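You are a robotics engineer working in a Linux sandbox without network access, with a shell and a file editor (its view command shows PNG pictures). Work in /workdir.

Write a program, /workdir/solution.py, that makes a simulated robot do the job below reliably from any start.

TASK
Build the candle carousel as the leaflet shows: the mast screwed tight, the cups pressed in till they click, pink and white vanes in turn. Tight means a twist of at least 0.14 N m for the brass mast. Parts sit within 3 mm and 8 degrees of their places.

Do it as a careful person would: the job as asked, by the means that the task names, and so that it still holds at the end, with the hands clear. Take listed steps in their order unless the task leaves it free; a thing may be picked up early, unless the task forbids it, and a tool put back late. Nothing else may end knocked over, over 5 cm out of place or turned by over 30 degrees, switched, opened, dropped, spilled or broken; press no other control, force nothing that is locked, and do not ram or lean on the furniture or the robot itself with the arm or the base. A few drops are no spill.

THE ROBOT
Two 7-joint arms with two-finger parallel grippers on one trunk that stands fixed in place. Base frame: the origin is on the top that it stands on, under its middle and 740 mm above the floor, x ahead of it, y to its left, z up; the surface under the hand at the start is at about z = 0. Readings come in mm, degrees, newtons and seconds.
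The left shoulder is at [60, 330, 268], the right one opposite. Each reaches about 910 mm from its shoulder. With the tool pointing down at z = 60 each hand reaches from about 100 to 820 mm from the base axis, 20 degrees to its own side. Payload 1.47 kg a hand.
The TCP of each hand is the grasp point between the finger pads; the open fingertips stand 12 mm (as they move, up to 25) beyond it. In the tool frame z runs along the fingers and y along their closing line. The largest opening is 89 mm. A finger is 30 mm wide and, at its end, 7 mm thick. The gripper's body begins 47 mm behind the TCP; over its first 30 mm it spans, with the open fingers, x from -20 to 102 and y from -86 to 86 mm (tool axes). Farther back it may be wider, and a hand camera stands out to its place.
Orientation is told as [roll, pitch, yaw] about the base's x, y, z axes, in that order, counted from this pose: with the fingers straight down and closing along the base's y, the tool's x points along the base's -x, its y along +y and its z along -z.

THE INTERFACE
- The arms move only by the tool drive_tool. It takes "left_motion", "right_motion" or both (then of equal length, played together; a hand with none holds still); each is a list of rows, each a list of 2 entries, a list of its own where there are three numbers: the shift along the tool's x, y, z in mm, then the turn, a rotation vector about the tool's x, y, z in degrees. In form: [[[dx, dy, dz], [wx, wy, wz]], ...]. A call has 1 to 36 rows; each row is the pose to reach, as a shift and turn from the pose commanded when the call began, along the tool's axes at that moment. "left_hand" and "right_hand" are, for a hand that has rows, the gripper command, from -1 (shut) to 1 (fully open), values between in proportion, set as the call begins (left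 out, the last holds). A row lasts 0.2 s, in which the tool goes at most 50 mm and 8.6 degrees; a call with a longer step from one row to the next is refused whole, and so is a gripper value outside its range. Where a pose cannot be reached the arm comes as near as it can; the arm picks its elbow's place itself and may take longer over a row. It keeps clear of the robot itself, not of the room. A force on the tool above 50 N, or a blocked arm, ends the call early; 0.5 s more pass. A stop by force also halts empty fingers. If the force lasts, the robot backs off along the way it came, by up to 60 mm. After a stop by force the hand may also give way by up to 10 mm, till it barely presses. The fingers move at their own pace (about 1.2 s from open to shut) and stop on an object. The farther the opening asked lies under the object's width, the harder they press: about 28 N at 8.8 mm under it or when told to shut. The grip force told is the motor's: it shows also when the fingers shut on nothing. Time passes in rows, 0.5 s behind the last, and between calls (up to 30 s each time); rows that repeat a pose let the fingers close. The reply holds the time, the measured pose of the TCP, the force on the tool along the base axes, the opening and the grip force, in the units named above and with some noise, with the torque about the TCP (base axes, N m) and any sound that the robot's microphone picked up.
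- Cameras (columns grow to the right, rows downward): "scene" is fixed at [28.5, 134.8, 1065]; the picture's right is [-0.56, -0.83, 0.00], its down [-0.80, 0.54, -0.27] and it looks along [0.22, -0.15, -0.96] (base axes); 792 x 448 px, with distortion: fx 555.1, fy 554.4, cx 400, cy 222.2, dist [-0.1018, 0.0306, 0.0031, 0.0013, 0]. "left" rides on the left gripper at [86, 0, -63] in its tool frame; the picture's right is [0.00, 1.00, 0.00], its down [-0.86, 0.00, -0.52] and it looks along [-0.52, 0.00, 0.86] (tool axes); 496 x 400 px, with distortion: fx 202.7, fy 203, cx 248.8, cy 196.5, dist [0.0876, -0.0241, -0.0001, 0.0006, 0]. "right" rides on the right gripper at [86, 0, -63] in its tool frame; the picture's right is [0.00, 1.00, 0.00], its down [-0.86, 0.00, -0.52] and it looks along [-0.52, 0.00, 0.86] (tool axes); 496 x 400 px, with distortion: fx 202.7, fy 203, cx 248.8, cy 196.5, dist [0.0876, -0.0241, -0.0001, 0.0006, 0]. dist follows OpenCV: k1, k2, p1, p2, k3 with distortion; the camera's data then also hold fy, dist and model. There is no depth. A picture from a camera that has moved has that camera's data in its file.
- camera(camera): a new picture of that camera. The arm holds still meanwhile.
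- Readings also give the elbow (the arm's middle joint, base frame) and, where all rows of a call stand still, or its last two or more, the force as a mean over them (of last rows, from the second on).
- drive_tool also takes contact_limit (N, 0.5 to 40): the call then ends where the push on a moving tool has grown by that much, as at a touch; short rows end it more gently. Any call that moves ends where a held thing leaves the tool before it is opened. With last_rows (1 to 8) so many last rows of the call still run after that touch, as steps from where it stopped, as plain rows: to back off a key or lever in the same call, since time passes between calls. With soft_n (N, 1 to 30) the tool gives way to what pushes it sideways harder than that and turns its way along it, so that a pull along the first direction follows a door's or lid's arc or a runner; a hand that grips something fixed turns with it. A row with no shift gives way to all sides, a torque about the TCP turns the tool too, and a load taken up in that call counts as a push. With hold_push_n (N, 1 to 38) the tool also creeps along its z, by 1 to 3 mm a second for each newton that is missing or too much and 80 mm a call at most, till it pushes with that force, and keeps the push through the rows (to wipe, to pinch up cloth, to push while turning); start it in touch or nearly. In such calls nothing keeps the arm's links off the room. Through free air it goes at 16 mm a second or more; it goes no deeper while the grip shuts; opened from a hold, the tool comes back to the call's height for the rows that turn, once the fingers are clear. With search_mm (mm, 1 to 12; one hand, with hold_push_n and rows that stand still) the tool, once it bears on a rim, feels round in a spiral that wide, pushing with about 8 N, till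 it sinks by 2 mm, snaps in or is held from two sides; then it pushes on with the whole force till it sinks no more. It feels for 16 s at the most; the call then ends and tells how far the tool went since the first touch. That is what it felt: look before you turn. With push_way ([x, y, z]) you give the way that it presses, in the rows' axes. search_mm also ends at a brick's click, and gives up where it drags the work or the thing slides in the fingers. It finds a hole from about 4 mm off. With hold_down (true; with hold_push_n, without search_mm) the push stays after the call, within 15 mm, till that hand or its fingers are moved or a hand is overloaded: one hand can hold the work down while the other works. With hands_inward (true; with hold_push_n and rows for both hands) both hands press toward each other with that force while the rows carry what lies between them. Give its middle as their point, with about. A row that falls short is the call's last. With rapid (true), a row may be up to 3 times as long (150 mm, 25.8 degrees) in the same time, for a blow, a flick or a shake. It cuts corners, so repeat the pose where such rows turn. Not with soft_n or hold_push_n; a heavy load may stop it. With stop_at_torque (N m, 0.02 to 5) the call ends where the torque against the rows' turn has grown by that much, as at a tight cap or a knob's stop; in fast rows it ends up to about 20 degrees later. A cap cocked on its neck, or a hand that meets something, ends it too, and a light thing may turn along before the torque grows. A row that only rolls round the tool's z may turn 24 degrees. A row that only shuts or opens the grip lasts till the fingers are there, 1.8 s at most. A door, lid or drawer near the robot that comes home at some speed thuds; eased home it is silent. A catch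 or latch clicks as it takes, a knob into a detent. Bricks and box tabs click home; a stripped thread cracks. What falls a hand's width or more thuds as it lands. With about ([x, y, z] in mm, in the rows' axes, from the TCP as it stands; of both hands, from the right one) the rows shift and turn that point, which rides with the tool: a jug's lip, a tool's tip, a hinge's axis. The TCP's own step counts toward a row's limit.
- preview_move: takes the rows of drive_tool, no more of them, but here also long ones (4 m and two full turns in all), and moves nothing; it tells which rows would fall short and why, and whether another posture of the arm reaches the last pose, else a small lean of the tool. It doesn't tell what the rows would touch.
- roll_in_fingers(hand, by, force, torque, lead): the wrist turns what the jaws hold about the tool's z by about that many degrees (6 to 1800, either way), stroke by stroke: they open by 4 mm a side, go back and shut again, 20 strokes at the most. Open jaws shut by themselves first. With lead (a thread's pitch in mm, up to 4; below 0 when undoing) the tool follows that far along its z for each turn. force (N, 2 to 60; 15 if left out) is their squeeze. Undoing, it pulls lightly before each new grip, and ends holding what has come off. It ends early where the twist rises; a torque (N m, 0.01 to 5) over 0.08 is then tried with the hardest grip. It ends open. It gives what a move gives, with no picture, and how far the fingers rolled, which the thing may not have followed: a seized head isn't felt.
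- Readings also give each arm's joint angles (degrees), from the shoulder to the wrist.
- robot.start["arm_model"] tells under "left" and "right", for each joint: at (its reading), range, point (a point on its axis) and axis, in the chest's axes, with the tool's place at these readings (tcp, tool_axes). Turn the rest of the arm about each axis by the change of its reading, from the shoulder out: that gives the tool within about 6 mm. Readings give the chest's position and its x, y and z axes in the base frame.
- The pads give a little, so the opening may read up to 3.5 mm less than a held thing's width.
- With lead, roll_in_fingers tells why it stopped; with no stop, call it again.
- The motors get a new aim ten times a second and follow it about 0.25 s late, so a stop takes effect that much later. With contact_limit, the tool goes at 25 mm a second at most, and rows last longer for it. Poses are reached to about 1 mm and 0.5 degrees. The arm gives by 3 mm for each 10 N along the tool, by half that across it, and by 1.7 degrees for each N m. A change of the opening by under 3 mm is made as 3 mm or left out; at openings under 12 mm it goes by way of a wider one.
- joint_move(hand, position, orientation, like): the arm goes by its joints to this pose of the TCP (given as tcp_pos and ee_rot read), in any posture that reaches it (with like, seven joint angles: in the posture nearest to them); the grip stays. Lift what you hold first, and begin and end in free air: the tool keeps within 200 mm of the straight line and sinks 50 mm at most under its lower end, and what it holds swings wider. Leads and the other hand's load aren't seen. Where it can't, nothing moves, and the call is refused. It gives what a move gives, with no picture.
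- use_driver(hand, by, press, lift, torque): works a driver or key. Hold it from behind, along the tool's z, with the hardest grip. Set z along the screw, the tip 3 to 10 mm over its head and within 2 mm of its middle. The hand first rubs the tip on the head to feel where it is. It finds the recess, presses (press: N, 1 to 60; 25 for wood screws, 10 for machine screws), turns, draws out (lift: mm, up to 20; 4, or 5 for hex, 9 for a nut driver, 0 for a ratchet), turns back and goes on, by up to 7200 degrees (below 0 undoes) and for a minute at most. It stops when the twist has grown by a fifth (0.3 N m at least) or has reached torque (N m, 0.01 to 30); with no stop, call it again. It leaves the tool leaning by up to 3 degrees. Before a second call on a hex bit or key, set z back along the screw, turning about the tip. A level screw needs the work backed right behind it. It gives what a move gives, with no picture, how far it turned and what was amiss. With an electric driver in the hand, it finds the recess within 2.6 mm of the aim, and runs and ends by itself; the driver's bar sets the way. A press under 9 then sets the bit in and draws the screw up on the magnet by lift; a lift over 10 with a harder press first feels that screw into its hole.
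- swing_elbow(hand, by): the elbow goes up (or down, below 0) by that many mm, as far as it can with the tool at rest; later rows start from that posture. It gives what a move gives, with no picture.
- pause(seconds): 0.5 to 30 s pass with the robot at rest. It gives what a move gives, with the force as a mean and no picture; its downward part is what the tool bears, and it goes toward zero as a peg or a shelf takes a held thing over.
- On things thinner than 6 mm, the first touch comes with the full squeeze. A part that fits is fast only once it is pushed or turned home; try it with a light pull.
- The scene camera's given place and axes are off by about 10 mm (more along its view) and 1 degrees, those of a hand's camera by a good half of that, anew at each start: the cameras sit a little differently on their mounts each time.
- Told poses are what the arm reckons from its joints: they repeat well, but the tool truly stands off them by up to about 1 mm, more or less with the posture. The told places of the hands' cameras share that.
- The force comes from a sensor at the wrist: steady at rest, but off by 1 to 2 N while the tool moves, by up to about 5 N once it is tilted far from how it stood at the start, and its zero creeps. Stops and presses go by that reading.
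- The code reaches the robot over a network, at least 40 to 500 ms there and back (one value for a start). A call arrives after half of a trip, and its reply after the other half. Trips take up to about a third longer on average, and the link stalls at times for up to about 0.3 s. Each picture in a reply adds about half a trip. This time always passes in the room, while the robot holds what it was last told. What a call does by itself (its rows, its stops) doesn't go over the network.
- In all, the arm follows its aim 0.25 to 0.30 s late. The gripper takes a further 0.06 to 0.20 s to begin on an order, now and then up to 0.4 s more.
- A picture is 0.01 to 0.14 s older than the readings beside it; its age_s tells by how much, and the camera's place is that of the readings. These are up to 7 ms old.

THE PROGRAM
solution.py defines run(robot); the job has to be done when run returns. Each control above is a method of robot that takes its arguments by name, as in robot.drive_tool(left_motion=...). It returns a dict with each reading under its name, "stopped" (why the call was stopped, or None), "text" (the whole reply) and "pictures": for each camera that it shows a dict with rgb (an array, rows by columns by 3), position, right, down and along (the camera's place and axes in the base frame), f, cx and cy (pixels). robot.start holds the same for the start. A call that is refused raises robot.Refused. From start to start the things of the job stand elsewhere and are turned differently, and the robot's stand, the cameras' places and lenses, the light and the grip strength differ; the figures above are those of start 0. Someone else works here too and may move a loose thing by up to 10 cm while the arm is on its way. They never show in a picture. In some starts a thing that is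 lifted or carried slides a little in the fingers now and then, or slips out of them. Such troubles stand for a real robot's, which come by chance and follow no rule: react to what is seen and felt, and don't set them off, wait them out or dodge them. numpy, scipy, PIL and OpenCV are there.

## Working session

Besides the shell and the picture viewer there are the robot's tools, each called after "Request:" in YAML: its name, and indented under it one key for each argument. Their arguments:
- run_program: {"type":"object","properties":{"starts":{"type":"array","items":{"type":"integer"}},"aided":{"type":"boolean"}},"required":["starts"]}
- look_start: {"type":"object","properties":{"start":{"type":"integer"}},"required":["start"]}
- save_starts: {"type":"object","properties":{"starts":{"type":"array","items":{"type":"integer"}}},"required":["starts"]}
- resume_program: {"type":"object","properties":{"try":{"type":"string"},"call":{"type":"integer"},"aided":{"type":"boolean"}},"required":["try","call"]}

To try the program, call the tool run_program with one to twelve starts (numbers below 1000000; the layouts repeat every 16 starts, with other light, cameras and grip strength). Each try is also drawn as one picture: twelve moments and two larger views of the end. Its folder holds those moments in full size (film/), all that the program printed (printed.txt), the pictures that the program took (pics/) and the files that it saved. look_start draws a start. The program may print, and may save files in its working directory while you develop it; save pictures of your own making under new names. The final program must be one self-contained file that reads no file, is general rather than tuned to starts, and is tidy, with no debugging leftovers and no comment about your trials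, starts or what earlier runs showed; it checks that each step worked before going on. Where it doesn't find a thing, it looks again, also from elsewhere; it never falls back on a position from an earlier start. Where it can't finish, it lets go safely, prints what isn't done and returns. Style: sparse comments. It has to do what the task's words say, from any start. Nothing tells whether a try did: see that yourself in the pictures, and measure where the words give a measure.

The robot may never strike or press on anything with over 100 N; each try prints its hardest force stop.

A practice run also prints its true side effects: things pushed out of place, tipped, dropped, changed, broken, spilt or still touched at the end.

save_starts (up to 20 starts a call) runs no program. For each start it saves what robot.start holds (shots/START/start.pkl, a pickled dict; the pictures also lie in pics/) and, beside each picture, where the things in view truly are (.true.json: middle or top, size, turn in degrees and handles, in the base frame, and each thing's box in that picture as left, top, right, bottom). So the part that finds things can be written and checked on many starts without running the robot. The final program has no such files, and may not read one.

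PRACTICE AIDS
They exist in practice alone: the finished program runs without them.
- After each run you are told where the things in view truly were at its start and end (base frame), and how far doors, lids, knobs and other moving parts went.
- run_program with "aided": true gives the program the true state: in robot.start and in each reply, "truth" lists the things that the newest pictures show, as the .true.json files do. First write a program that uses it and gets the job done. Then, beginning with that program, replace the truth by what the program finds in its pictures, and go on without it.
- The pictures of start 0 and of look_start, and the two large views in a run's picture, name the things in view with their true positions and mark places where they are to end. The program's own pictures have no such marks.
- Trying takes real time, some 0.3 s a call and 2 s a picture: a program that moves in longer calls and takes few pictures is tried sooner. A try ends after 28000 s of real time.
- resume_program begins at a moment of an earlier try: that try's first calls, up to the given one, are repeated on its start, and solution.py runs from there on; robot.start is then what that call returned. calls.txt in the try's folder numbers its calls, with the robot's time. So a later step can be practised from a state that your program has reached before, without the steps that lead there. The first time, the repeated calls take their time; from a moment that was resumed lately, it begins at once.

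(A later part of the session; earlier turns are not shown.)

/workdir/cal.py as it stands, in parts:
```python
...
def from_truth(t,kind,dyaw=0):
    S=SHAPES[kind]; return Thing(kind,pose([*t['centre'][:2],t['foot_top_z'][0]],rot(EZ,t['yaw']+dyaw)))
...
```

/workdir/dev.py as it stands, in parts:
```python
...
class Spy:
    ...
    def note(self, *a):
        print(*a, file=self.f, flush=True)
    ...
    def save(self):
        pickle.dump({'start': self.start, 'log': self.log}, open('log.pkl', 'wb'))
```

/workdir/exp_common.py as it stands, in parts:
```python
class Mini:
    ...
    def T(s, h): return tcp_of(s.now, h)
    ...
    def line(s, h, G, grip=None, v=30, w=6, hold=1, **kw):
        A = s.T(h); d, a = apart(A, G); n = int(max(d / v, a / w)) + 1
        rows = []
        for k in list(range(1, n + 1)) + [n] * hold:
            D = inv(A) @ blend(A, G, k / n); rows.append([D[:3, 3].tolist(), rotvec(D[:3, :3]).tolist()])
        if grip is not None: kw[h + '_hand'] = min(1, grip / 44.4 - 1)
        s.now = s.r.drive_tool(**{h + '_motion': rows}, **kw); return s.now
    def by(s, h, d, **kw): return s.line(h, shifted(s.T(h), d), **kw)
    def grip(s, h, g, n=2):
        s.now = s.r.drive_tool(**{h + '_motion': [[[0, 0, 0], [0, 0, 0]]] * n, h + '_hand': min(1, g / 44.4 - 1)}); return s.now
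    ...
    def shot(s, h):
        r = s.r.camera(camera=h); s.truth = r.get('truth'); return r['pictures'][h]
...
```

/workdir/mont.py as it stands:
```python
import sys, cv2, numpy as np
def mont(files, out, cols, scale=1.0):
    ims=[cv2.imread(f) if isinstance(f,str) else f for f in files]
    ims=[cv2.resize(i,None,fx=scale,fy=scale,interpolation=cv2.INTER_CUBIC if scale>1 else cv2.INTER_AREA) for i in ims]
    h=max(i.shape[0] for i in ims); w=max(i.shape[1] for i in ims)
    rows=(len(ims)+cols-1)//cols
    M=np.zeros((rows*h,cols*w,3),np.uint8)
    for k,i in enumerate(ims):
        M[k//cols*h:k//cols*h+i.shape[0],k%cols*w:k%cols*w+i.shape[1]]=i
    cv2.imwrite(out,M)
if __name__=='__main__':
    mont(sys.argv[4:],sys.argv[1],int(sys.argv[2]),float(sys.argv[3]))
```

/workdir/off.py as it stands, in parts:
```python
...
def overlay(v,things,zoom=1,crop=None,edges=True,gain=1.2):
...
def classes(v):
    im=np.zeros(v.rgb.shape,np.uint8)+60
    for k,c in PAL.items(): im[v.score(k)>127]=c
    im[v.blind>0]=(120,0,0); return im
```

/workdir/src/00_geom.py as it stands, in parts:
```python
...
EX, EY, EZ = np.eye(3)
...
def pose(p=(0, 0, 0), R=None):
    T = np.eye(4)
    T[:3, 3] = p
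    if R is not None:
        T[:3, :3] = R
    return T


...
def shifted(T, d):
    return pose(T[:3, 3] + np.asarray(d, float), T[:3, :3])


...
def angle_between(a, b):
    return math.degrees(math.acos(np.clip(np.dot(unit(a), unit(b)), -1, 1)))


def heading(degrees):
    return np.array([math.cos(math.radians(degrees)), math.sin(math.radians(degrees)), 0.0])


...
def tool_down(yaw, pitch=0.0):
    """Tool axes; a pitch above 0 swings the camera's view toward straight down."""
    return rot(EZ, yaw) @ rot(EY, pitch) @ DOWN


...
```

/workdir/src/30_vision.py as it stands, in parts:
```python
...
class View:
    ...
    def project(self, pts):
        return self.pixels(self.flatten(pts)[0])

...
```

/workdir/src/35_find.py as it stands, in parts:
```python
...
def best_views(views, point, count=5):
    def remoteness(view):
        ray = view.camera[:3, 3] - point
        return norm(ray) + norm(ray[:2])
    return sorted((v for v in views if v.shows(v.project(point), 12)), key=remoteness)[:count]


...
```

```bash
cd /workdir; cat t16.py cal.py off.py dev.py exp_common.py mk.sh tr.sh show.py
```

```text
exec(open('cal.py').read())
kinds=sys.argv[2].split(',') if len(sys.argv)>2 else list(COUNTS)
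for s in map(int,sys.argv[1].split(',')):
    st,eyes,V=D[s][:3]; S=V[:12]; known=[]
    for kind in kinds:
        t0=time.time(); C=candidates(kind,S); t1=time.time(); out=[]
        for c in C[:30 if kind in VANES else 8]:
            if any(t.kind not in FLAT and t.shape.distance(apply(inv(t.T),c[None]))[0]<6 for t in known): continue
            vs=best_views(S,c)
            if len(vs)<2: continue
            t=seek(kind,vs,c,known)
            tr=min(st['truth'],key=lambda u:norm(np.array(u['centre'])-t.centre)); e=norm(np.array(tr['centre'])-t.centre)
            out.append('%.2f/%.2f%s'%(t.quality,misfit(t,vs),'(%s %.0f %d/%d)'%(tr['name'][:4],e,round(angle_between(t.T[:3,2],EZ)),tr['tilt']) if e<15 else ''))
            if t.quality>0.5: known.append(t)
        print(s,kind,len(C),'%.1f %.1f'%(t1-t0,time.time()-t1),' '.join(out))
exec(open('off.py').read()); exec(open('shapefit.py').read())
cal=pickle.load(open('cal.pkl','rb')); D={}
for s in (3,9,12,14):
    st,eyes,V=load(f'runs/007_start{s}')
    for e,f in zip(eyes.values(),cal[s][0]): e.fix=f
    D[s]=(st,eyes,V,Thing('base',cal[s][1]),Thing('candle tray',cal[s][2]))
def from_truth(t,kind,dyaw=0):
    S=SHAPES[kind]; return Thing(kind,pose([*t['centre'][:2],t['foot_top_z'][0]],rot(EZ,t['yaw']+dyaw)))
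def eyes_of(run,**k):
    st,eyes,V=load(run)
    for h in HANDS: fit([],[View(st['pictures'][h],eyes[h],tcp_of(st,h),88.8)],reaches=(30,30,15,8,4,2),eyes=[eyes[h]])
    return st,eyes,V
import glob as _g
for _f in sorted(_g.glob('/workdir/src/*.py')): exec(compile(open(_f).read(),_f,'exec'))
import pickle,time,glob,sys,json
from mont import mont
np.set_printoptions(suppress=True,precision=2,linewidth=170)
def load(run, eyes=None):
    L=pickle.load(open(run+'/log.pkl','rb')); now=L['start']; eyes=eyes or {h:Eye() for h in HANDS}; out=[]
    for k,(n,kw,r) in enumerate(L['log']):
        if 'left_tcp_pos' in r: now=r
        if n=='camera' and kw['camera']!='scene':
            h=kw['camera']; v=View(r['pictures'][h],eyes[h],tcp_of(now,h),now[h+'_finger_gap']); v.hand=h; v.now=now; v.call=k+1; v.truth=r.get('truth'); out.append(v)
    return L['start'],eyes,out
def overlay(v,things,zoom=1,crop=None,edges=True,gain=1.2):
    im=(255*(v.rgb[...,::-1]/255.)**(1/gain)).astype(np.uint8)
    o=np.zeros(2)
    if crop is not None:
        c=v.project(crop[0]); r=crop[1]; o=np.clip(np.round(c-r),0,v.size-2*r).astype(int); im=im[o[1]:o[1]+2*r,o[0]:o[0]+2*r]
    im=cv2.resize(im,None,fx=zoom,fy=zoom,interpolation=cv2.INTER_CUBIC)
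    for t in things:
        p,n,c=outline(v,t.shape,t.T)
        if len(p)==0: continue
        for u in v.project(apply(t.T,p)):
            u=(u-o+.5)*zoom-.5
            if abs(u).max()<5000: cv2.circle(im,(int(round(u[0])),int(round(u[1]))),0 if zoom<3 else 1,(255,0,0),-1)
    return im
def wire(v,pieces,T,im,col=(0,0,255)):
    for p in pieces:
        c,_=cv2.findContours(v.draw([p],T),cv2.RETR_LIST,cv2.CHAIN_APPROX_NONE); cv2.drawContours(im,c,-1,col,1)
    return im
PAL=dict(mat=(0,90,0),white=(255,255,255),pink=(255,100,255),red=(0,0,255),brass=(0,220,255),wood=(90,160,220),walnut=(30,50,110),green=(0,255,0))
def classes(v):
    im=np.zeros(v.rgb.shape,np.uint8)+60
    for k,c in PAL.items(): im[v.score(k)>127]=c
    im[v.blind>0]=(120,0,0); return im


# ---------------------------------------------------------------- DEV
import pickle, time
class Spy:
    def __init__(self, robot):
        self.robot, self.start, self.Refused, self.log = robot, robot.start, robot.Refused, []
        self.f = open('trace.txt', 'w')
    def note(self, *a):
        print(*a, file=self.f, flush=True)
    def __getattr__(self, name):
        fn = getattr(self.robot, name)
        def call(**kw):
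            short = {k: (v if not k.endswith('motion') else (len(v), np.round(v[-1], 1).tolist())) for k, v in kw.items()}
            try:
                r = fn(**kw)
            except self.Refused as e:
                self.note('#', len(self.log), name, short, 'REFUSED', e); raise
            self.log.append((name, kw, r))
            hs = [h for h in HANDS if h + '_motion' in kw or kw.get('hand') == h] or (HANDS if name == 'pause' else [])
            extra = [l for l in r.get('text', '').split('\n') if not l.startswith(('left_', 'right_', 'chest', 'time_s', 'left joints', 'right joints', 'taken'))]
            self.note('#', len(self.log), name, short, 't', r.get('time_s'), *[(r[h + '_tcp_pos'], r[h + '_ee_rot'], 'F', r[h + '_wrist_force'], 'M', r[h + '_torque'], 'gap', r[h + '_finger_gap'], r[h + '_grasp_force'], 'q', [round(a) for a in r[h + '_joint angles']]) for h in hs if h + '_tcp_pos' in r], extra)
            return r
        return call
    def save(self):
        pickle.dump({'start': self.start, 'log': self.log}, open('log.pkl', 'wb'))

class Mini:
    def __init__(s, robot):
        s.r = Spy(robot); s.now = robot.start; s.ch = {h: Chain(robot.start, h) for h in HANDS}; s.truth = robot.start.get('truth')
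    def T(s, h): return tcp_of(s.now, h)
    def q(s, h): return np.array(s.now[h + '_joint angles'])
    def line(s, h, G, grip=None, v=30, w=6, hold=1, **kw):
        A = s.T(h); d, a = apart(A, G); n = int(max(d / v, a / w)) + 1
        rows = []
        for k in list(range(1, n + 1)) + [n] * hold:
            D = inv(A) @ blend(A, G, k / n); rows.append([D[:3, 3].tolist(), rotvec(D[:3, :3]).tolist()])
        if grip is not None: kw[h + '_hand'] = min(1, grip / 44.4 - 1)
        s.now = s.r.drive_tool(**{h + '_motion': rows}, **kw); return s.now
    def by(s, h, d, **kw): return s.line(h, shifted(s.T(h), d), **kw)
    def grip(s, h, g, n=2):
        s.now = s.r.drive_tool(**{h + '_motion': [[[0, 0, 0], [0, 0, 0]]] * n, h + '_hand': min(1, g / 44.4 - 1)}); return s.now
    def jump(s, h, G):
        qs = s.ch[h].postures([G])[0]
        if not qs: s.r.note('no ik', G); return False
        q0 = s.q(h)
        q = min(qs, key=lambda q: s.ch[h].strain(q)[0] + np.abs(q - q0).max() / 200)
        e = Rotation.from_matrix(G[:3, :3] @ DOWN).as_euler('xyz', degrees=True)
        try: s.now = s.r.joint_move(hand=h, position=G[:3, 3].tolist(), orientation=e.tolist(), like=np.round(q, 1).tolist())
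        except s.r.Refused: return False
        return True
    def shot(s, h):
        r = s.r.camera(camera=h); s.truth = r.get('truth'); return r['pictures'][h]
MOUNT = pose([86.3, 0, -63.4], np.column_stack([[0, 1, 0], unit([-0.8556, 0, -0.5176]), unit([-0.5176, 0, 0.8556])]))
def look_from(target, direction, dist, side):
    """tool pose whose camera looks along direction at target; side = picture's right"""
    z = unit(direction); x = unit(np.array(side, float) - np.dot(side, z) * z)
    return pose(np.array(target) - dist * z, np.column_stack([x, np.cross(z, x), z])) @ inv(MOUNT)
#!/bin/bash
cd /workdir; cat src/00_geom.py src/10_kin.py dev.py exp_common.py exp.py > solution.py
#!/bin/bash
# compact trace
sed -E "s/'(left|right)_motion': /\1:/; s/, 'q', \[[^]]*\]//; s/[\"']//g; s/drive_tool /D/; s/, / /g; s/the force on the tool changed by as much as was asked.*/CONTACT/" $1/trace.txt | sed -E "s,push_way: \[[^]]*\],,; s,\[\[.*\]\],,; s,stops so far: [0-9]* the hardest at [0-9]* N,,; s,hardest press of base trunk or arm so far: [0-9]* N,," | grep -v ' camera ' | tail -n ${2:-30} | cut -c1-${3:-330}
import cv2,glob,sys
from mont import mont
R=sys.argv[1]; a,b=int(sys.argv[2]),int(sys.argv[3]); cols=int(sys.argv[4]) if len(sys.argv)>4 else 4; sc=float(sys.argv[5]) if len(sys.argv)>5 else 1
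f=[x for x in sorted(glob.glob(R+'/pics/*.png')) if 'scene' not in x and '/000_' not in x]
print(len(f))
ims=[]
for k,x in list(enumerate(f))[a:b]:
    i=cv2.imread(x)
    if len(sys.argv)>6: i=i[80:320,130:370].copy()
    cv2.putText(i,'%d %s'%(k,x.split('/')[-1][:-4]),(3,15),0,.5,(0,255,255),1); ims.append(i)
mont(ims,'v/a.png',cols,sc)
```

View /workdir/start0/pics/000_scene.png

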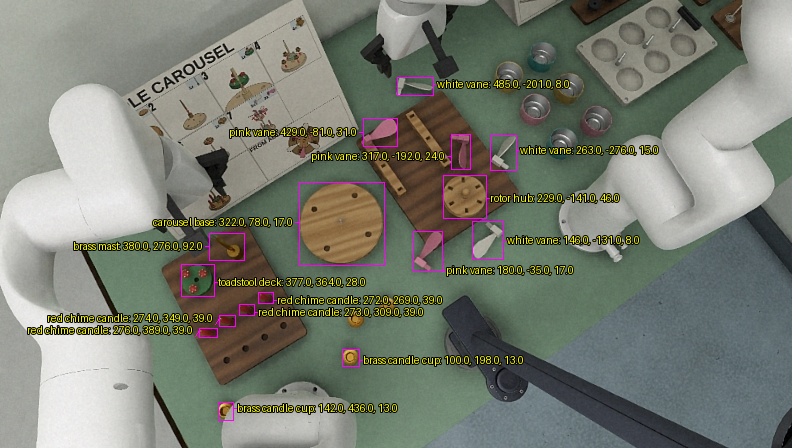

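```bash
cd /workdir; cat exp.py; tail -n 12 runs/015_start0/calls.txt | cut -c1-150; ./tr.sh runs/015_start0 8 260
```

```text
def run(robot):
    m = Mini(robot); r = m.r
    B = np.array([t for t in robot.start['truth'] if 'base' in t['name']][0]['centre'], float)
    try:
        for h in HANDS: m.by(h, [0, 0, 380 - m.T(h)[2, 3]])
        for h, sg in (('right', -1), ('left', 1)): m.jump(h, pose([250, sg * 520, 380], tool_down(sg * 150)))
        for h, sg in (('right', -1), ('left', 1)):
            first = True
            for yaw, pitch, roll, d in ((70,25,0,260),(70,-10,0,200),(100,0,-25*sg,220),(130,30,0,170),(160,0,0,180),(180,25,0,250),(180,45,0,230),(220,10,25*sg,220),(250,-5,0,200),(270,30,0,200)):
                R = tool_down(sg * yaw, pitch) @ rot(EX, roll); C = R @ MOUNT[:3, :3]
                G = pose(B - d * unit(C[:, 2] - 0.3 * C[:, 1]) - R @ MOUNT[:3, 3], R)
                if first: m.jump(h, shifted(G, [0, 0, 150])); first = False
                m.line(h, G); m.shot(h)
            m.line(h, pose(B + [0, 0, 100], tool_down(sg * 180)), grip=17.8)
            for p, z in ((B + [-35, 0, 0], 22), (B + [-100, 0, 0], 0)):
                m.line(h, pose([p[0], p[1], 80], tool_down(sg * 180))); m.line(h, pose([p[0], p[1], z + 32], tool_down(sg * 180)))
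                m.by(h, [0, 0, -12], v=1, contact_limit=2); r.note('TOUCH', z, m.T(h)[2, 3] - 25, m.now[h + '_wrist_force']); m.by(h, [0, 0, 50])
            m.by(h, [0, 0, 280], grip=88.8); m.jump(h, pose([250, sg * 520, 380], tool_down(sg * 150)))
    finally:
        m.r.save()
141 366.1 s camera
142 369.5 s drive_tool
143 369.8 s camera
144 372.3 s drive_tool
145 372.6 s camera
146 374.5 s drive_tool
147 374.7 s camera
148 376.4 s drive_tool
149 376.7 s camera
150 377.1 s camera
151 383.0 s pause
152 383.2 s camera
# 11 D{right:(10 )} t 365.9 ([327.1 86.9 272.4] [0.1 0.1 -169.9] F [-0.4 0.4 -0.6] M [-0.06 -0.06 0.01] gap 15.7 28.1) [ ]
# 13 D{right:(23 ) contact_limit: 2} t 369.5 ([326.9 86.2 242.3] [0.1 0.2 -169.9] F [0.2 0.9 -0.3] M [0.01 -0.08 0.0] gap 15.7 27.9) [  stopped in row 12 (right hand): CONTACT
# 15 D{right:(8 ) hold_push_n: 3} t 372.3 ([326.4 86.1 235.9] [0.0 0.3 -169.9] F [1.0 1.5 0.7] M [0.1 -0.08 0.01] gap 15.7 28.1) [ ]
# 17 D{right:(3 ) right_hand: -0.2792792792792792} t 374.5 ([326.5 86.1 235.2] [-0.1 0.0 -169.9] F [-0.1 0.1 0.6] M [-0.02 -0.01 0.0] gap 31.9 0.0) [ ]
# 19 D{right:(4 )} t 376.4 ([326.8 85.5 295.3] [-0.1 0.0 -169.9] F [-0.5 0.1 0.5] M [-0.01 -0.07 0.0] gap 31.9 0.0) [ ]
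   TRUTH rotor hub [326.0 86.0 192.0] -88.0 2 [156.0 228.0]
# 22 pause {seconds: 5} t 383.0 ([308.6 491.3 348.3] [-0.1 -0.1 -106.9] F [-1.0 0.4 -0.2] M [-0.04 -0.15 -0.01] gap 27.7 0.0) ([326.8 85.6 295.2] [-0.1 0.0 -169.9] F [-0.2 0.1 0.5] M [-0.02 -0.03 0.0] gap 31.9 0.0 q [-48 -36 84 100 36 85 20]) [ ]
   TRUTH rotor hub [326.0 86.0 192.0] -88.0 2 [156.0 228.0]
```

```bash
cd /workdir; cat tab.py; python tab.py | grep -i vane | head -30 | cut -c1-200
```

```text
import json,glob,pickle
for s in range(16):
    T={}
    for f in glob.glob(f'shots/{s}/pics/*.true.json'):
        for t in json.load(open(f))['things']:
            T[(t['name'],tuple(t['centre']))]=t
    d=pickle.load(open(f'shots/{s}/start.pkl','rb'))
    print('==',s,d['left_tcp_pos'],d['right_tcp_pos'],d['left_ee_rot'],d['right_ee_rot'],d['chest position'])
    by={}
    for k in sorted(T):
        t=T[k]
        if 'candle'==t['name'][-6:]: by.setdefault('cand',[]).append('(%d,%d)'%tuple(t['centre'][:2]));continue
        by.setdefault(t['name'],[]).append('(%d,%d,%d y%d t%d)'%(*t['centre'],t['yaw'],t['tilt']))
    for k,v in by.items(): print('  ',k,' '.join(v))
   pink vane (180,-35,17 y-72 t72) (317,-192,24 y138 t90) (429,-81,31 y-90 t2)
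   white vane (146,-131,8 y101 t73) (263,-276,15 y-69 t88) (485,-201,8 y-138 t73)
   pink vane (241,-229,24 y60 t90) (351,-95,19 y87 t33) (493,-254,8 y-130 t73)
   white vane (178,37,8 y11 t73) (182,-63,18 y-75 t79) (327,-337,11 y-45 t88)
   pink vane (199,338,8 y-134 t73) (520,335,8 y100 t73) (558,118,9 y-123 t76)
   white vane (183,534,12 y162 t90) (407,38,15 y-160 t137) (532,83,21 y-55 t154)
   pink vane (244,-320,16 y-134 t90) (331,-201,20 y52 t73) (416,-275,24 y-169 t90)
   white vane (213,-95,12 y-144 t90) (333,-344,8 y-128 t73) (598,-212,8 y-21 t73)
   pink vane (241,-461,12 y177 t90) (342,-201,22 y49 t40) (477,-332,16 y92 t69)
   white vane (241,-132,15 y6 t149) (470,-255,15 y-32 t80) (482,-71,8 y86 t73)
   pink vane (498,-173,31 y-93 t2) (506,-37,8 y38 t73) (528,-379,12 y-72 t90)
   white vane (152,-158,8 y-162 t73) (313,-103,14 y166 t109) (578,-304,8 y17 t73)
   pink vane (241,-6,8 y82 t73) (312,-355,18 y-17 t177) (326,-202,24 y-136 t90)
   white vane (205,-128,14 y161 t72) (483,-320,14 y-56 t73) (501,-19,8 y79 t73)
   pink vane (350,-451,17 y74 t72) (500,-150,8 y6 t73) (537,-338,8 y-145 t73)
   white vane (205,-418,21 y-58 t80) (380,-290,24 y-9 t90) (510,5,8 y52 t73)
   pink vane (317,127,12 y13 t90) (319,-93,24 y123 t90) (522,-120,12 y-55 t90)
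   white vane (212,51,17 y-62 t72) (397,-13,24 y-98 t90) (596,-8,8 y-34 t73)
   pink vane (178,-90,24 y160 t90) (277,-42,24 y179 t90) (583,-83,8 y-63 t73)
   white vane (191,228,12 y-111 t90) (282,-115,12 y156 t90) (433,-110,12 y-111 t90)
   pink vane (477,59,8 y-136 t73) (481,146,8 y-122 t73) (510,-151,17 y174 t72)
   white vane (351,-195,16 y-168 t90) (353,-56,24 y76 t90) (467,-43,24 y172 t90)
   pink vane (302,-410,16 y-98 t86) (424,-337,31 y-90 t2) (514,-350,17 y-177 t72)
   white vane (208,-292,8 y60 t73) (485,-135,8 y17 t73) (496,-240,15 y167 t65)
   pink vane (333,-251,24 y25 t90) (435,-438,12 y-98 t90) (442,-219,35 y51 t83)
   white vane (182,-195,16 y142 t105) (384,-150,15 y1 t149) (551,-329,8 y42 t73)
   pink vane (105,-19,8 y165 t73) (308,-212,16 y-126 t90) (419,-15,24 y10 t33)
   white vane (248,-36,24 y101 t90) (404,-150,24 y1 t90) (502,-203,8 y-14 t73)
   pink vane (345,-371,24 y-78 t90) (396,-266,24 y50 t90) (518,-369,8 y101 t73)
   white vane (202,-387,16 y-140 t90) (357,-238,31 y-101 t2) (409,-471,15 y-177 t149)
```

```bash
cd /workdir; cat > exp.py <<'EOF'
def run(robot):
    m = Mini(robot); r = m.r
    def truth(*names):
        for t in m.truth or []:
            if any(n in t['name'] for n in names) and t['centre'][2] > 100: r.note('   TRUTH', t['name'], t['centre'], t['yaw'], t['tilt'], t['foot_top_z'])
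    try:
        h = 'right'
        m.line(h, pose([428.6, -46.7, 300], tool_down(-90)), grip=26)
        m.line(h, pose([428.6, -46.7, 55.7], tool_down(-90))); m.shot(h)
        m.grip(h, 0, 4); m.shot(h)
        m.by(h, [0, 0, 25], v=5); m.by(h, [0, 0, 200]); m.shot(h)
        C = np.array([326.4, 86.0, 0])
        def at(yaw, z, dr=0, dt=0, dyaw=0): return pose(C + (30 + dr) * heading(yaw) + dt * heading(yaw + 90) + z * EZ, tool_down(yaw + dyaw))
        m.line(h, at(-88, 270)); m.shot(h); truth('hub', 'vane')
        for dr, dt, dy in ((0, 0, 0), (0, 1.5, 0), (2, 0, 0), (0, 0, 8), (0, -3, 0)):
            r.note('TRY', dr, dt, dy)
            m.line(h, at(-88, 246, dr, dt, dy), hold=2); m.shot(h)
            m.line(h, at(-88, 227, dr, dt, dy), v=1, contact_limit=2); m.shot(h); truth('hub', 'vane')
            if m.T(h)[2, 3] > 229:
                m.line(h, shifted(m.T(h), [0, 0, 226.5 - m.T(h)[2, 3]]), v=1, contact_limit=4); m.shot(h); truth('hub', 'vane')
            m.by(h, [0, 0, 250 - m.T(h)[2, 3]], v=3); m.shot(h); truth('hub', 'vane')
    finally:
        m.r.save()
EOF
./mk.sh
```

```text
(no output)
```

Request:
resume_program:
  try: "015_start0"
  call: 152
  aided: true

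```text
start 0: the program ran to its end; ended at 444 s after 50 calls; force stops 0; side effects: carousel vane is still touched; picture: runs/017_start0/film.png
truly, at the start (base frame, mm): carousel base middle [322.0, 78.0, 17.0], turned -104.0 degrees; toadstool deck middle [377.0, 364.0, 28.0], turned -92.0 degrees; red chime candle middle [276.0, 389.0, 39.0], turned -92.0 degrees; red chime candle middle [274.0, 349.0, 39.0], turned -92.0 degrees; red chime candle middle [273.0, 309.0, 39.0], turned -92.0 degrees; red chime candle middle [272.0, 269.0, 39.0], turned -92.0 degrees; rotor hub middle [229.0, -141.0, 46.0], turned -90.0 degrees; pink vane middle [429.0, -81.0, 31.0], turned -90.0 degrees; white vane middle [146.0, -131.0, 8.0], turned 101.0 degrees; pink vane middle [180.0, -35.0, 17.0], turned -72.0 degrees; white vane middle [263.0, -276.0, 15.0], turned -69.0 degrees; pink vane middle [317.0, -192.0, 24.0], turned 138.0 degrees; white vane middle [485.0, -201.0, 8.0], turned -138.0 degrees; brass mast middle [380.0, 276.0, 92.0], turned -92.0 degrees; brass candle cup middle [100.0, 198.0, 13.0], turned -85.0 degrees; brass candle cup middle [142.0, 436.0, 13.0], turned 97.0 degrees
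truly, at the end (base frame, mm): carousel base middle [327.0, 86.0, 17.0], turned -117.0 degrees; toadstool deck middle [327.0, 86.0, 68.0], turned -93.0 degrees; red chime candle middle [275.0, 389.0, 39.0], turned -92.0 degrees; red chime candle middle [274.0, 349.0, 39.0], turned -92.0 degrees; red chime candle middle [273.0, 310.0, 39.0], turned -92.0 degrees; red chime candle middle [309.0, 141.0, 62.0], turned -19.0 degrees; rotor hub middle [327.0, 86.0, 192.0], turned -87.0 degrees; pink vane middle [325.0, 22.0, 226.0], turned -88.0 degrees; white vane middle [146.0, -131.0, 8.0], turned 101.0 degrees; pink vane middle [179.0, -36.0, 17.0], turned -74.0 degrees; white vane middle [263.0, -276.0, 15.0], turned -68.0 degrees; pink vane middle [316.0, -193.0, 24.0], turned 138.0 degrees; white vane middle [485.0, -201.0, 8.0], turned -138.0 degrees; brass mast middle [327.0, 86.0, 102.0], turned -105.0 degrees; brass candle cup middle [100.0, 198.0, 13.0], turned -85.0 degrees; brass candle cup middle [142.0, 436.0, 13.0], turned 97.0 degrees
```

```bash
cd /workdir; ./tr.sh runs/017_start0 70 230; python show.py runs/017_start0 0 12 4 1.5 c
```

```text
# 1 D{right:(15 ) right_hand: -0.4144144144144144} t 388.1 ([429.4 -46.7 299.5] [-0.1 0.0 -89.9] F [-0.5 0.3 0.5] M [-0.05 -0.07 0.0] gap 26.0 0.1) [ ]
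# 2 D{right:(10 )} t 390.8 ([427.7 -46.8 55.9] [-0.1 0.0 -89.9] F [-0.5 0.1 0.5] M [-0.01 -0.06 0.0] gap 26.0 0.1) [ ]
# 4 D{right:(4 ) right_hand: -1.0} t 393.2 ([428.0 -47.0 56.2] [0.0 0.0 -89.9] F [0.6 0.6 0.5] M [-0.07 -0.1 0.02] gap 12.0 28.1) [ ]
# 6 D{right:(7 )} t 395.8 ([427.9 -46.9 81.1] [-0.1 0.0 -89.9] F [-0.4 0.2 0.3] M [-0.02 -0.06 0.0] gap 12.0 27.9) [ ]
# 7 D{right:(8 )} t 398.2 ([427.2 -47.3 281.2] [-0.1 0.0 -89.9] F [-0.5 0.4 0.3] M [-0.06 -0.08 0.01] gap 12.0 27.9) [ ]
# 9 D{right:(6 )} t 400.6 ([327.5 57.0 269.5] [0.1 0.0 -88.3] F [-0.3 0.1 0.1] M [-0.02 -0.05 0.0] gap 12.0 27.6) [ ]
   TRUTH rotor hub [327.0 86.0 192.0] -89.0 1 [157.0 227.0]
   TRUTH pink vane [328.0 23.0 246.0] -89.0 0 [227.0 265.0]
TRY 0 0 0
# 11 D{right:(3 )} t 402.3 ([327.9 55.7 245.7] [0.1 0.0 -87.8] F [-0.4 0.2 0.3] M [-0.03 -0.06 0.01] gap 12.0 27.5) [ ]
# 13 D{right:(20 ) contact_limit: 2} t 405.0 ([328.1 56.0 241.0] [0.1 0.0 -87.8] F [-0.2 0.3 0.9] M [-0.03 -0.01 0.0] gap 12.0 28.1) [  stopped in row 8 (right hand): CONTACT
   TRUTH rotor hub [327.0 86.0 192.0] -89.0 2 [157.0 228.0]
   TRUTH pink vane [329.0 22.0 217.0] -88.0 0 [198.0 236.0]
# 15 D{right:(16 ) contact_limit: 4} t 406.9 ([328.5 56.0 240.9] [0.1 -0.1 -87.8] F [-0.4 0.0 1.5] M [-0.01 -0.04 0.01] gap 12.0 27.2) [  stopped in row 4 (right hand): CONTACT
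   TRUTH rotor hub [327.0 86.0 192.0] -88.0 2 [156.0 228.0]
   TRUTH pink vane [330.0 22.0 217.0] -88.0 0 [198.0 236.0]
# 17 D{right:(5 )} t 409.1 ([327.4 56.1 250.2] [0.1 0.0 -87.8] F [0.0 -0.1 0.3] M [0.01 0.01 0.0] gap 12.0 28.4) [ ]
   TRUTH rotor hub [327.0 86.0 192.0] -88.0 2 [157.0 228.0]
   TRUTH pink vane [329.0 22.0 226.0] -88.0 0 [207.0 245.0]
TRY 0 1.5 0
# 19 D{right:(3 )} t 410.8 ([328.7 55.5 245.6] [0.1 0.0 -87.8] F [-0.2 0.4 0.2] M [-0.06 -0.02 0.0] gap 12.0 28.2) [ ]
# 21 D{right:(20 ) contact_limit: 2} t 413.5 ([329.5 55.7 241.2] [-0.3 0.2 -88.2] F [-0.4 0.3 1.1] M [-0.05 -0.06 0.01] gap 12.0 28.2) [  stopped in row 8 (right hand): CONTACT
   TRUTH rotor hub [327.0 86.0 192.0] -88.0 2 [156.0 228.0]
   TRUTH pink vane [330.0 22.0 217.0] -88.0 1 [198.0 236.0]
# 23 D{right:(16 ) contact_limit: 4} t 415.4 ([329.8 55.7 241.2] [-0.3 0.2 -88.3] F [-0.2 0.3 1.4] M [-0.05 -0.01 0.01] gap 12.0 28.1) [  stopped in row 4 (right hand): CONTACT
   TRUTH rotor hub [327.0 86.0 192.0] -87.0 2 [156.0 228.0]
   TRUTH pink vane [331.0 22.0 217.0] -88.0 1 [198.0 236.0]
# 25 D{right:(4 )} t 417.4 ([329.6 55.4 249.2] [-0.3 0.2 -88.2] F [-0.7 0.2 0.4] M [-0.02 -0.1 0.0] gap 12.0 27.7) [ ]
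   TRUTH rotor hub [327.0 86.0 192.0] -87.0 2 [156.0 228.0]
   TRUTH pink vane [330.0 22.0 225.0] -88.0 1 [206.0 244.0]
TRY 2 0 0
# 27 D{right:(3 )} t 419.1 ([327.1 54.8 247.0] [0.1 -0.1 -87.7] F [-0.5 0.4 0.3] M [-0.05 -0.08 0.0] gap 12.0 27.3) [ ]
# 29 D{right:(22 ) contact_limit: 2} t 421.8 ([328.0 54.5 241.0] [0.1 -0.1 -87.8] F [-0.3 0.5 0.9] M [-0.04 -0.04 0.01] gap 12.0 27.7) [  stopped in row 8 (right hand): CONTACT
   TRUTH rotor hub [327.0 86.0 192.0] -87.0 2 [156.0 228.0]
   TRUTH pink vane [329.0 21.0 217.0] -88.0 0 [198.0 236.0]
# 31 D{right:(16 ) contact_limit: 4} t 423.7 ([327.8 54.3 240.9] [0.1 -0.1 -87.7] F [-0.4 0.4 1.4] M [-0.05 -0.05 0.0] gap 12.0 27.8) [  stopped in row 3 (right hand): CONTACT
   TRUTH rotor hub [327.0 85.0 192.0] -87.0 2 [156.0 228.0]
   TRUTH pink vane [329.0 21.0 217.0] -88.0 0 [198.0 236.0]
# 33 D{right:(5 )} t 425.9 ([327.3 54.2 249.7] [0.1 -0.1 -87.7] F [-0.4 0.4 0.5] M [-0.05 -0.07 0.0] gap 12.0 28.4) [ ]
   TRUTH rotor hub [327.0 86.0 192.0] -87.0 2 [156.0 228.0]
   TRUTH pink vane [328.0 20.0 226.0] -88.0 0 [207.0 245.0]
TRY 0 0 8
# 35 D{right:(4 )} t 427.9 ([326.8 56.1 245.9] [0.0 0.0 -80.2] F [-0.4 0.4 0.3] M [-0.06 -0.06 0.0] gap 12.0 28.1) [ ]
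# 37 D{right:(20 ) contact_limit: 2} t 430.5 ([328.4 55.8 241.0] [0.0 0.0 -80.2] F [-0.3 0.5 1.0] M [-0.04 -0.03 0.0] gap 12.0 28.4) [  stopped in row 7 (right hand): CONTACT
   TRUTH rotor hub [327.0 86.0 192.0] -87.0 2 [156.0 228.0]
   TRUTH pink vane [334.0 23.0 217.0] -80.0 0 [198.0 236.0]
# 39 D{right:(16 ) contact_limit: 4} t 432.4 ([328.2 56.0 241.0] [0.0 0.0 -80.2] F [-0.3 0.4 1.1] M [-0.06 -0.02 -0.01] gap 12.0 27.7) [  stopped in row 4 (right hand): CONTACT
   TRUTH rotor hub [327.0 86.0 192.0] -87.0 2 [156.0 228.0]
   TRUTH pink vane [334.0 23.0 217.0] -80.0 0 [198.0 236.0]
# 41 D{right:(5 )} t 434.6 ([328.0 56.0 250.0] [0.0 0.0 -80.2] F [-0.2 0.2 0.4] M [-0.02 -0.03 0.0] gap 12.0 27.8) [ ]
   TRUTH rotor hub [327.0 86.0 192.0] -87.0 2 [156.0 228.0]
   TRUTH pink vane [334.0 23.0 226.0] -80.0 0 [207.0 245.0]
TRY 0 -3 0
# 43 D{right:(4 )} t 436.5 ([324.1 55.8 246.0] [0.0 -0.1 -88.1] F [-0.2 0.4 0.4] M [-0.05 -0.03 0.01] gap 12.0 28.0) [ ]
# 45 D{right:(21 ) contact_limit: 2} t 439.2 ([324.4 56.5 241.3] [0.0 -0.1 -88.1] F [-0.1 0.2 1.1] M [-0.04 0.0 0.0] gap 12.0 27.3) [  stopped in row 8 (right hand): CONTACT
   TRUTH rotor hub [327.0 86.0 192.0] -87.0 2 [156.0 228.0]
   TRUTH pink vane [325.0 23.0 218.0] -88.0 0 [199.0 236.0]
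# 47 D{right:(16 ) contact_limit: 4} t 441.1 ([324.4 56.2 241.2] [0.0 0.0 -88.1] F [-0.2 0.3 1.6] M [-0.04 0.0 0.0] gap 12.0 28.4) [  stopped in row 4 (right hand): CONTACT
   TRUTH rotor hub [327.0 86.0 192.0] -87.0 2 [156.0 228.0]
   TRUTH pink vane [325.0 22.0 217.0] -88.0 0 [199.0 236.0]
# 49 D{right:(4 )} t 443.1 ([324.3 55.6 250.1] [0.0 0.0 -88.0] F [-0.2 0.4 0.1] M [-0.05 -0.03 0.0] gap 12.0 28.2) [ ]
   TRUTH rotor hub [327.0 86.0 192.0] -87.0 2 [156.0 228.0]
   TRUTH pink vane [325.0 22.0 226.0] -88.0 0 [207.0 245.0]
24
```

View /workdir/v/a.png

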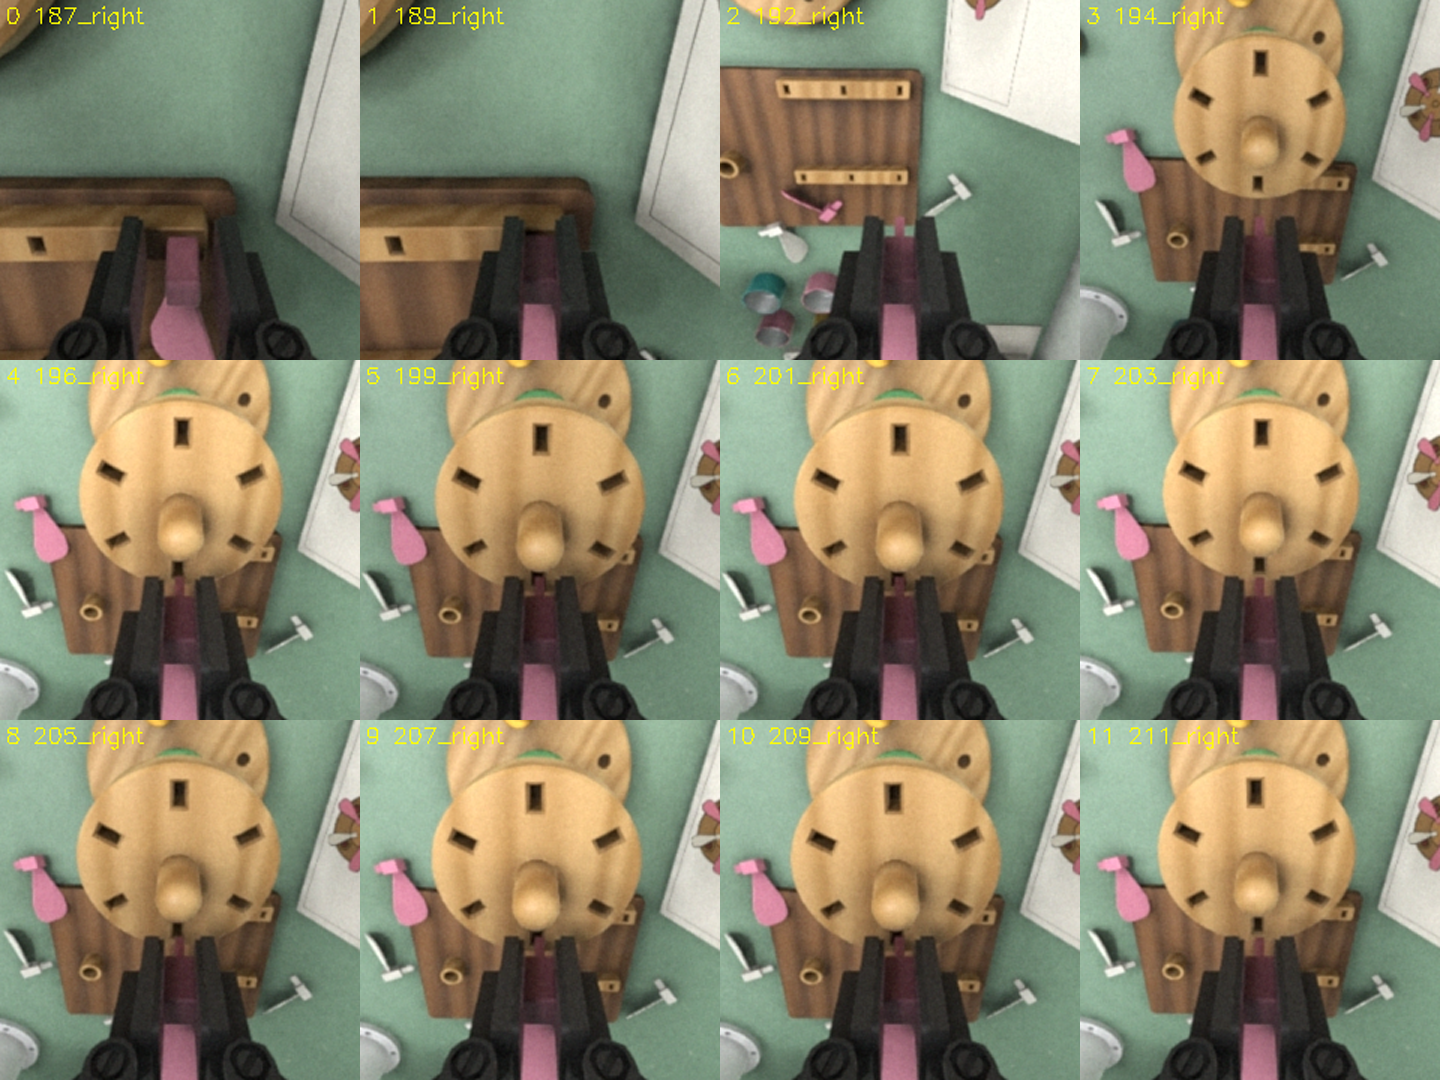

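```bash
cd /workdir; grep -n "" runs/017_start0/calls.txt | sed -n '160,163p'; cat > exp.py <<'EOF'
def run(robot):
    m = Mini(robot); r = m.r
    def truth(*names):
        r.note('   TRUTH', *[(t['name'][:4], t['centre'], t['yaw'], t['tilt'], t['foot_top_z'][0]) for t in m.truth or [] if any(n in t['name'] for n in names) and t['centre'][2] > 100])
    try:
        h = 'right'
        C = np.array([326.4, 86.0, 0])
        def at(yaw, z, dr=0, dt=0, dyaw=0):
            return pose(C + (30 + dr) * heading(yaw) + dt * heading(yaw + 90) + z * EZ - 4.6 * heading(yaw + dyaw), tool_down(yaw + dyaw))
        for dr, dt, dy in ((0, 0, 0), (0, 1.2, 0), (1.5, 0, 0), (-1.5, 0, 0), (0, 0, 8), (0, -2, 0)):
            r.note('TRY', dr, dt, dy)
            m.line(h, at(-88, 246, dr, dt, dy), hold=2)
            m.line(h, at(-88, 224, dr, dt, dy), v=1, contact_limit=2); m.shot(h); truth('hub', 'vane')
            if m.T(h)[2, 3] > 229:
                m.line(h, shifted(m.T(h), [0, 0, 224 - m.T(h)[2, 3]]), v=1, contact_limit=4); m.shot(h); truth('hub', 'vane')
            m.by(h, [0, 0, 250 - m.T(h)[2, 3]], v=2); m.shot(h); truth('hub', 'vane')
    finally:
        m.r.save()
EOF
./mk.sh
```

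```text
160:160 398.4 s camera
161:161 400.6 s drive_tool
162:162 400.8 s camera
163:163 402.3 s drive_tool
```

Request:
resume_program:
  try: "017_start0"
  call: 162
  aided: true

```text
start 0: the program ran to its end; ended at 452 s after 40 calls; force stops 0; side effects: carousel vane is still touched; picture: runs/018_start0/film.png
truly, at the start (base frame, mm): carousel base middle [322.0, 78.0, 17.0], turned -104.0 degrees; toadstool deck middle [377.0, 364.0, 28.0], turned -92.0 degrees; red chime candle middle [276.0, 389.0, 39.0], turned -92.0 degrees; red chime candle middle [274.0, 349.0, 39.0], turned -92.0 degrees; red chime candle middle [273.0, 309.0, 39.0], turned -92.0 degrees; red chime candle middle [272.0, 269.0, 39.0], turned -92.0 degrees; rotor hub middle [229.0, -141.0, 46.0], turned -90.0 degrees; pink vane middle [429.0, -81.0, 31.0], turned -90.0 degrees; white vane middle [146.0, -131.0, 8.0], turned 101.0 degrees; pink vane middle [180.0, -35.0, 17.0], turned -72.0 degrees; white vane middle [263.0, -276.0, 15.0], turned -69.0 degrees; pink vane middle [317.0, -192.0, 24.0], turned 138.0 degrees; white vane middle [485.0, -201.0, 8.0], turned -138.0 degrees; brass mast middle [380.0, 276.0, 92.0], turned -92.0 degrees; brass candle cup middle [100.0, 198.0, 13.0], turned -85.0 degrees; brass candle cup middle [142.0, 436.0, 13.0], turned 97.0 degrees
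truly, at the end (base frame, mm): carousel base middle [327.0, 86.0, 17.0], turned -117.0 degrees; toadstool deck middle [327.0, 86.0, 68.0], turned -93.0 degrees; red chime candle middle [275.0, 389.0, 39.0], turned -92.0 degrees; red chime candle middle [274.0, 349.0, 39.0], turned -92.0 degrees; red chime candle middle [273.0, 310.0, 39.0], turned -92.0 degrees; red chime candle middle [309.0, 141.0, 62.0], turned -19.0 degrees; rotor hub middle [327.0, 86.0, 192.0], turned -88.0 degrees; pink vane middle [326.0, 27.0, 223.0], turned -88.0 degrees; white vane middle [146.0, -131.0, 8.0], turned 101.0 degrees; pink vane middle [179.0, -36.0, 17.0], turned -74.0 degrees; white vane middle [263.0, -276.0, 15.0], turned -68.0 degrees; pink vane middle [316.0, -193.0, 24.0], turned 138.0 degrees; white vane middle [485.0, -201.0, 8.0], turned -138.0 degrees; brass candle cup middle [100.0, 198.0, 13.0], turned -85.0 degrees; brass candle cup middle [142.0, 436.0, 13.0], turned 97.0 degrees; brass candle cup middle [142.0, 92.0, 13.0], turned 69.0 degrees
```

```bash
cd /workdir; ./tr.sh runs/018_start0 70 200 | sed -E 's/D\{right:\([0-9]+ \)//; s/gap 12.0 [0-9.]*//'
```

```text
TRY 0 0 0
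# 1 } t 402.4 ([327.5 60.0 245.8] [0.1 0.0 -87.8] F [-0.3 0.3 0.4] M [-0.04 -0.04 0.01] ) [ ]
# 2  contact_limit: 2} t 404.9 ([328.4 60.2 240.1] [0.1 -0.1 -87.8] F [-0.3 -0.3 0.8] M [-0.06 -0.04 0.0] ) [  stopped in row 9 (right hand): CONTACT
   TRUTH (roto [327.0 86.0 192.0] -89.0 1 157.0) (pink [329.0 27.0 216.0] -88.0 0 198.0)
# 4  contact_limit: 4} t 406.8 ([328.2 60.4 240.3] [0.1 -0.1 -87.8] F [-0.3 -0.2 1.0] M [-0.08 -0.07 0.0] ) [  stopped in row 4 (right hand): CONTACT
   TRUTH (roto [327.0 86.0 192.0] -89.0 1 157.0) (pink [329.0 27.0 216.0] -88.0 0 198.0)
# 6 } t 409.2 ([327.6 60.5 249.3] [0.1 0.0 -87.8] F [0.0 -0.1 0.3] M [0.01 0.0 0.0] ) [ ]
   TRUTH (roto [327.0 86.0 192.0] -89.0 1 158.0) (pink [329.0 27.0 226.0] -88.0 0 207.0)
TRY 0 1.2 0
# 8 } t 410.9 ([329.0 60.4 246.1] [0.1 0.0 -87.8] F [-0.1 0.4 0.0] M [-0.05 -0.02 0.0] ) [ ]
# 9  contact_limit: 2} t 413.5 ([328.7 60.7 240.4] [0.1 -0.1 -88.2] F [-0.3 -0.3 0.6] M [-0.05 -0.05 0.0] ) [  stopped in row 9 (right hand): CONTACT
   TRUTH (roto [327.0 86.0 192.0] -88.0 1 157.0) (pink [330.0 27.0 217.0] -88.0 0 198.0)
# 11  contact_limit: 4} t 415.4 ([328.6 60.9 240.5] [0.1 -0.1 -88.2] F [-0.2 -0.1 1.3] M [-0.06 -0.01 0.0] ) [  stopped in row 4 (right hand): CONTACT
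   TRUTH (roto [327.0 86.0 192.0] -88.0 1 157.0) (pink [330.0 27.0 217.0] -88.0 0 198.0)
# 13 } t 417.8 ([328.3 60.6 249.4] [0.1 -0.1 -88.2] F [-0.3 0.2 0.1] M [-0.03 -0.04 0.0] ) [ ]
   TRUTH (roto [327.0 86.0 192.0] -88.0 0 158.0) (pink [329.0 27.0 225.0] -88.0 0 207.0)
TRY 1.5 0 0
# 15 } t 419.6 ([327.5 58.8 246.1] [-0.4 0.2 -87.7] F [-0.2 0.2 0.3] M [-0.03 -0.03 0.01] ) [ ]
# 16  contact_limit: 2} t 424.6 ([327.3 59.5 227.1] [0.0 -0.1 -88.2] F [-0.5 -0.1 1.0] M [-0.05 -0.06 0.01] ) [  stopped in row 22 (right hand): CONTACT
   TRUTH (roto [327.0 86.0 192.0] -89.0 2 157.0) (pink [328.0 26.0 203.0] -88.0 0 185.0)
# 18 } t 428.4 ([327.4 59.5 250.4] [0.0 -0.1 -88.2] F [-0.3 0.6 0.3] M [-0.08 -0.05 0.0] ) [ ]
   TRUTH (roto [327.0 86.0 192.0] -89.0 2 157.0) (pink [328.0 26.0 226.0] -88.0 0 208.0)
TRY -1.5 0 0
# 20 } t 430.2 ([327.0 61.9 245.6] [0.0 -0.1 -88.2] F [-0.3 0.2 0.3] M [-0.03 -0.03 0.0] ) [ ]
# 21  contact_limit: 2} t 431.9 ([327.5 62.1 242.8] [0.0 -0.1 -88.2] F [0.0 0.4 0.6] M [-0.04 0.0 0.0] ) [  stopped in row 5 (right hand): CONTACT
   TRUTH (roto [327.0 86.0 192.0] -89.0 2 157.0) (pink [329.0 29.0 216.0] -88.0 2 196.0)
# 23  contact_limit: 4} t 433.8 ([327.4 61.9 242.8] [0.0 -0.1 -88.2] F [-0.3 0.3 1.4] M [-0.05 -0.02 0.0] ) [  stopped in row 3 (right hand): CONTACT
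   TRUTH (roto [327.0 86.0 192.0] -89.0 2 157.0) (pink [328.0 28.0 216.0] -88.0 2 196.0)
# 25 } t 435.9 ([327.2 61.9 250.4] [0.0 -0.1 -88.2] F [-0.4 0.4 0.3] M [-0.04 -0.06 0.0] ) [ ]
   TRUTH (roto [327.0 86.0 192.0] -89.0 2 157.0) (pink [328.0 28.0 224.0] -88.0 2 203.0)
TRY 0 0 8
# 27 } t 437.9 ([326.1 60.8 245.2] [0.0 -0.1 -79.7] F [-0.2 0.4 0.4] M [-0.05 -0.03 0.01] ) [ ]
# 28  contact_limit: 2} t 439.8 ([326.6 60.8 243.0] [0.0 -0.1 -79.8] F [-0.2 0.4 1.0] M [-0.08 -0.01 0.0] ) [  stopped in row 5 (right hand): CONTACT
   TRUTH (roto [327.0 86.0 192.0] -89.0 2 157.0) (pink [332.0 28.0 216.0] -80.0 2 196.0)
# 30  contact_limit: 4} t 441.7 ([327.0 60.9 243.0] [0.0 -0.1 -79.8] F [-0.3 0.3 1.2] M [-0.04 -0.02 0.0] ) [  stopped in row 4 (right hand): CONTACT
   TRUTH (roto [327.0 86.0 192.0] -89.0 2 156.0) (pink [333.0 28.0 216.0] -80.0 2 196.0)
# 32 } t 443.9 ([326.6 60.8 249.2] [0.0 -0.1 -79.8] F [-0.2 0.2 0.4] M [-0.03 -0.03 0.0] ) [ ]
   TRUTH (roto [327.0 86.0 192.0] -89.0 2 157.0) (pink [332.0 28.0 223.0] -80.0 2 203.0)
TRY 0 -2 0
# 34 } t 445.8 ([325.4 60.5 246.8] [0.0 -0.1 -87.7] F [-0.2 0.3 0.3] M [-0.03 -0.03 0.0] ) [ ]
# 35  contact_limit: 2} t 447.8 ([325.9 60.2 243.0] [0.1 -0.1 -88.2] F [-0.2 0.5 0.6] M [-0.06 -0.01 0.01] ) [  stopped in row 6 (right hand): CONTACT
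   TRUTH (roto [327.0 86.0 192.0] -88.0 2 156.0) (pink [327.0 27.0 216.0] -88.0 2 196.0)
# 37  contact_limit: 4} t 449.7 ([325.9 60.4 243.0] [0.1 -0.1 -88.2] F [-0.4 0.5 1.3] M [-0.07 -0.03 0.01] ) [  stopped in row 4 (right hand): CONTACT
   TRUTH (roto [327.0 86.0 192.0] -88.0 2 156.0) (pink [327.0 27.0 216.0] -88.0 2 196.0)
# 39 } t 451.9 ([325.6 60.5 249.2] [0.0 -0.1 -88.2] F [0.0 0.2 0.4] M [-0.03 0.01 0.0] ) [ ]
   TRUTH (roto [327.0 86.0 192.0] -88.0 2 157.0) (pink [326.0 27.0 223.0] -88.0 2 203.0)
```

```bash
cd /workdir; cat > t17.py <<'EOF'
exec(open('cal.py').read())
ims=[]
for s in (3,9,12,14):
    st,eyes,V=D[s][:3]; S=V[:12]
    for kind,name in (('deck','deck'),('hub','hub')):
        tr=[t for t in st['truth'] if name in t['name']]
        if not tr: continue
        t=from_truth(tr[0],kind); vs=best_views(S,t.centre); best=None
        for dy in (0,30,60,90):
            t=from_truth(tr[0],kind,dy); fit([t],vs); 
            if best is None or t.quality>best.quality: best=t
        print(s,kind,round(best.quality,2),tr[0]['centre'],tr[0]['tilt'],best.centre,round(angle_between(best.T[:3,2],EZ)))
        if kind=='deck':
            for v in vs[:2]:
                ims.append(overlay(v,[best],4,(best.centre,30)))
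                o=np.clip(np.round(v.project(best.centre)-30),0,v.size-60).astype(int); ims.append(cv2.resize(classes(v)[o[1]:o[1]+60,o[0]:o[0]+60],None,fx=4,fy=4,interpolation=0))
mont(ims,'v/a.png',4,1)
EOF
python t17.py
```

```text
3 deck 0.51 [436.0, 292.0, 28.0] 0 [436.2  291.86  29.15] 2
3 hub 0.92 [553.0, -287.0, 34.0] 0 [ 552.64 -286.3    33.33] 0
9 deck 0.65 [176.0, 459.0, 16.0] 0 [174.7  458.77  16.66] 4
9 hub 0.84 [127.0, 37.0, 46.0] 0 [126.74  36.91  44.76] 0
12 deck 0.64 [254.0, 329.0, 16.0] 0 [253.96 327.88  16.09] 5
12 hub 0.91 [263.0, -354.0, 46.0] 0 [ 263.54 -354.58   45.86] 0
14 deck 0.57 [436.0, 251.0, 28.0] 0 [436.07 252.24  28.55] 2
14 hub 0.9 [261.0, -210.0, 46.0] 0 [ 261.53 -209.59   45.78] 1
```

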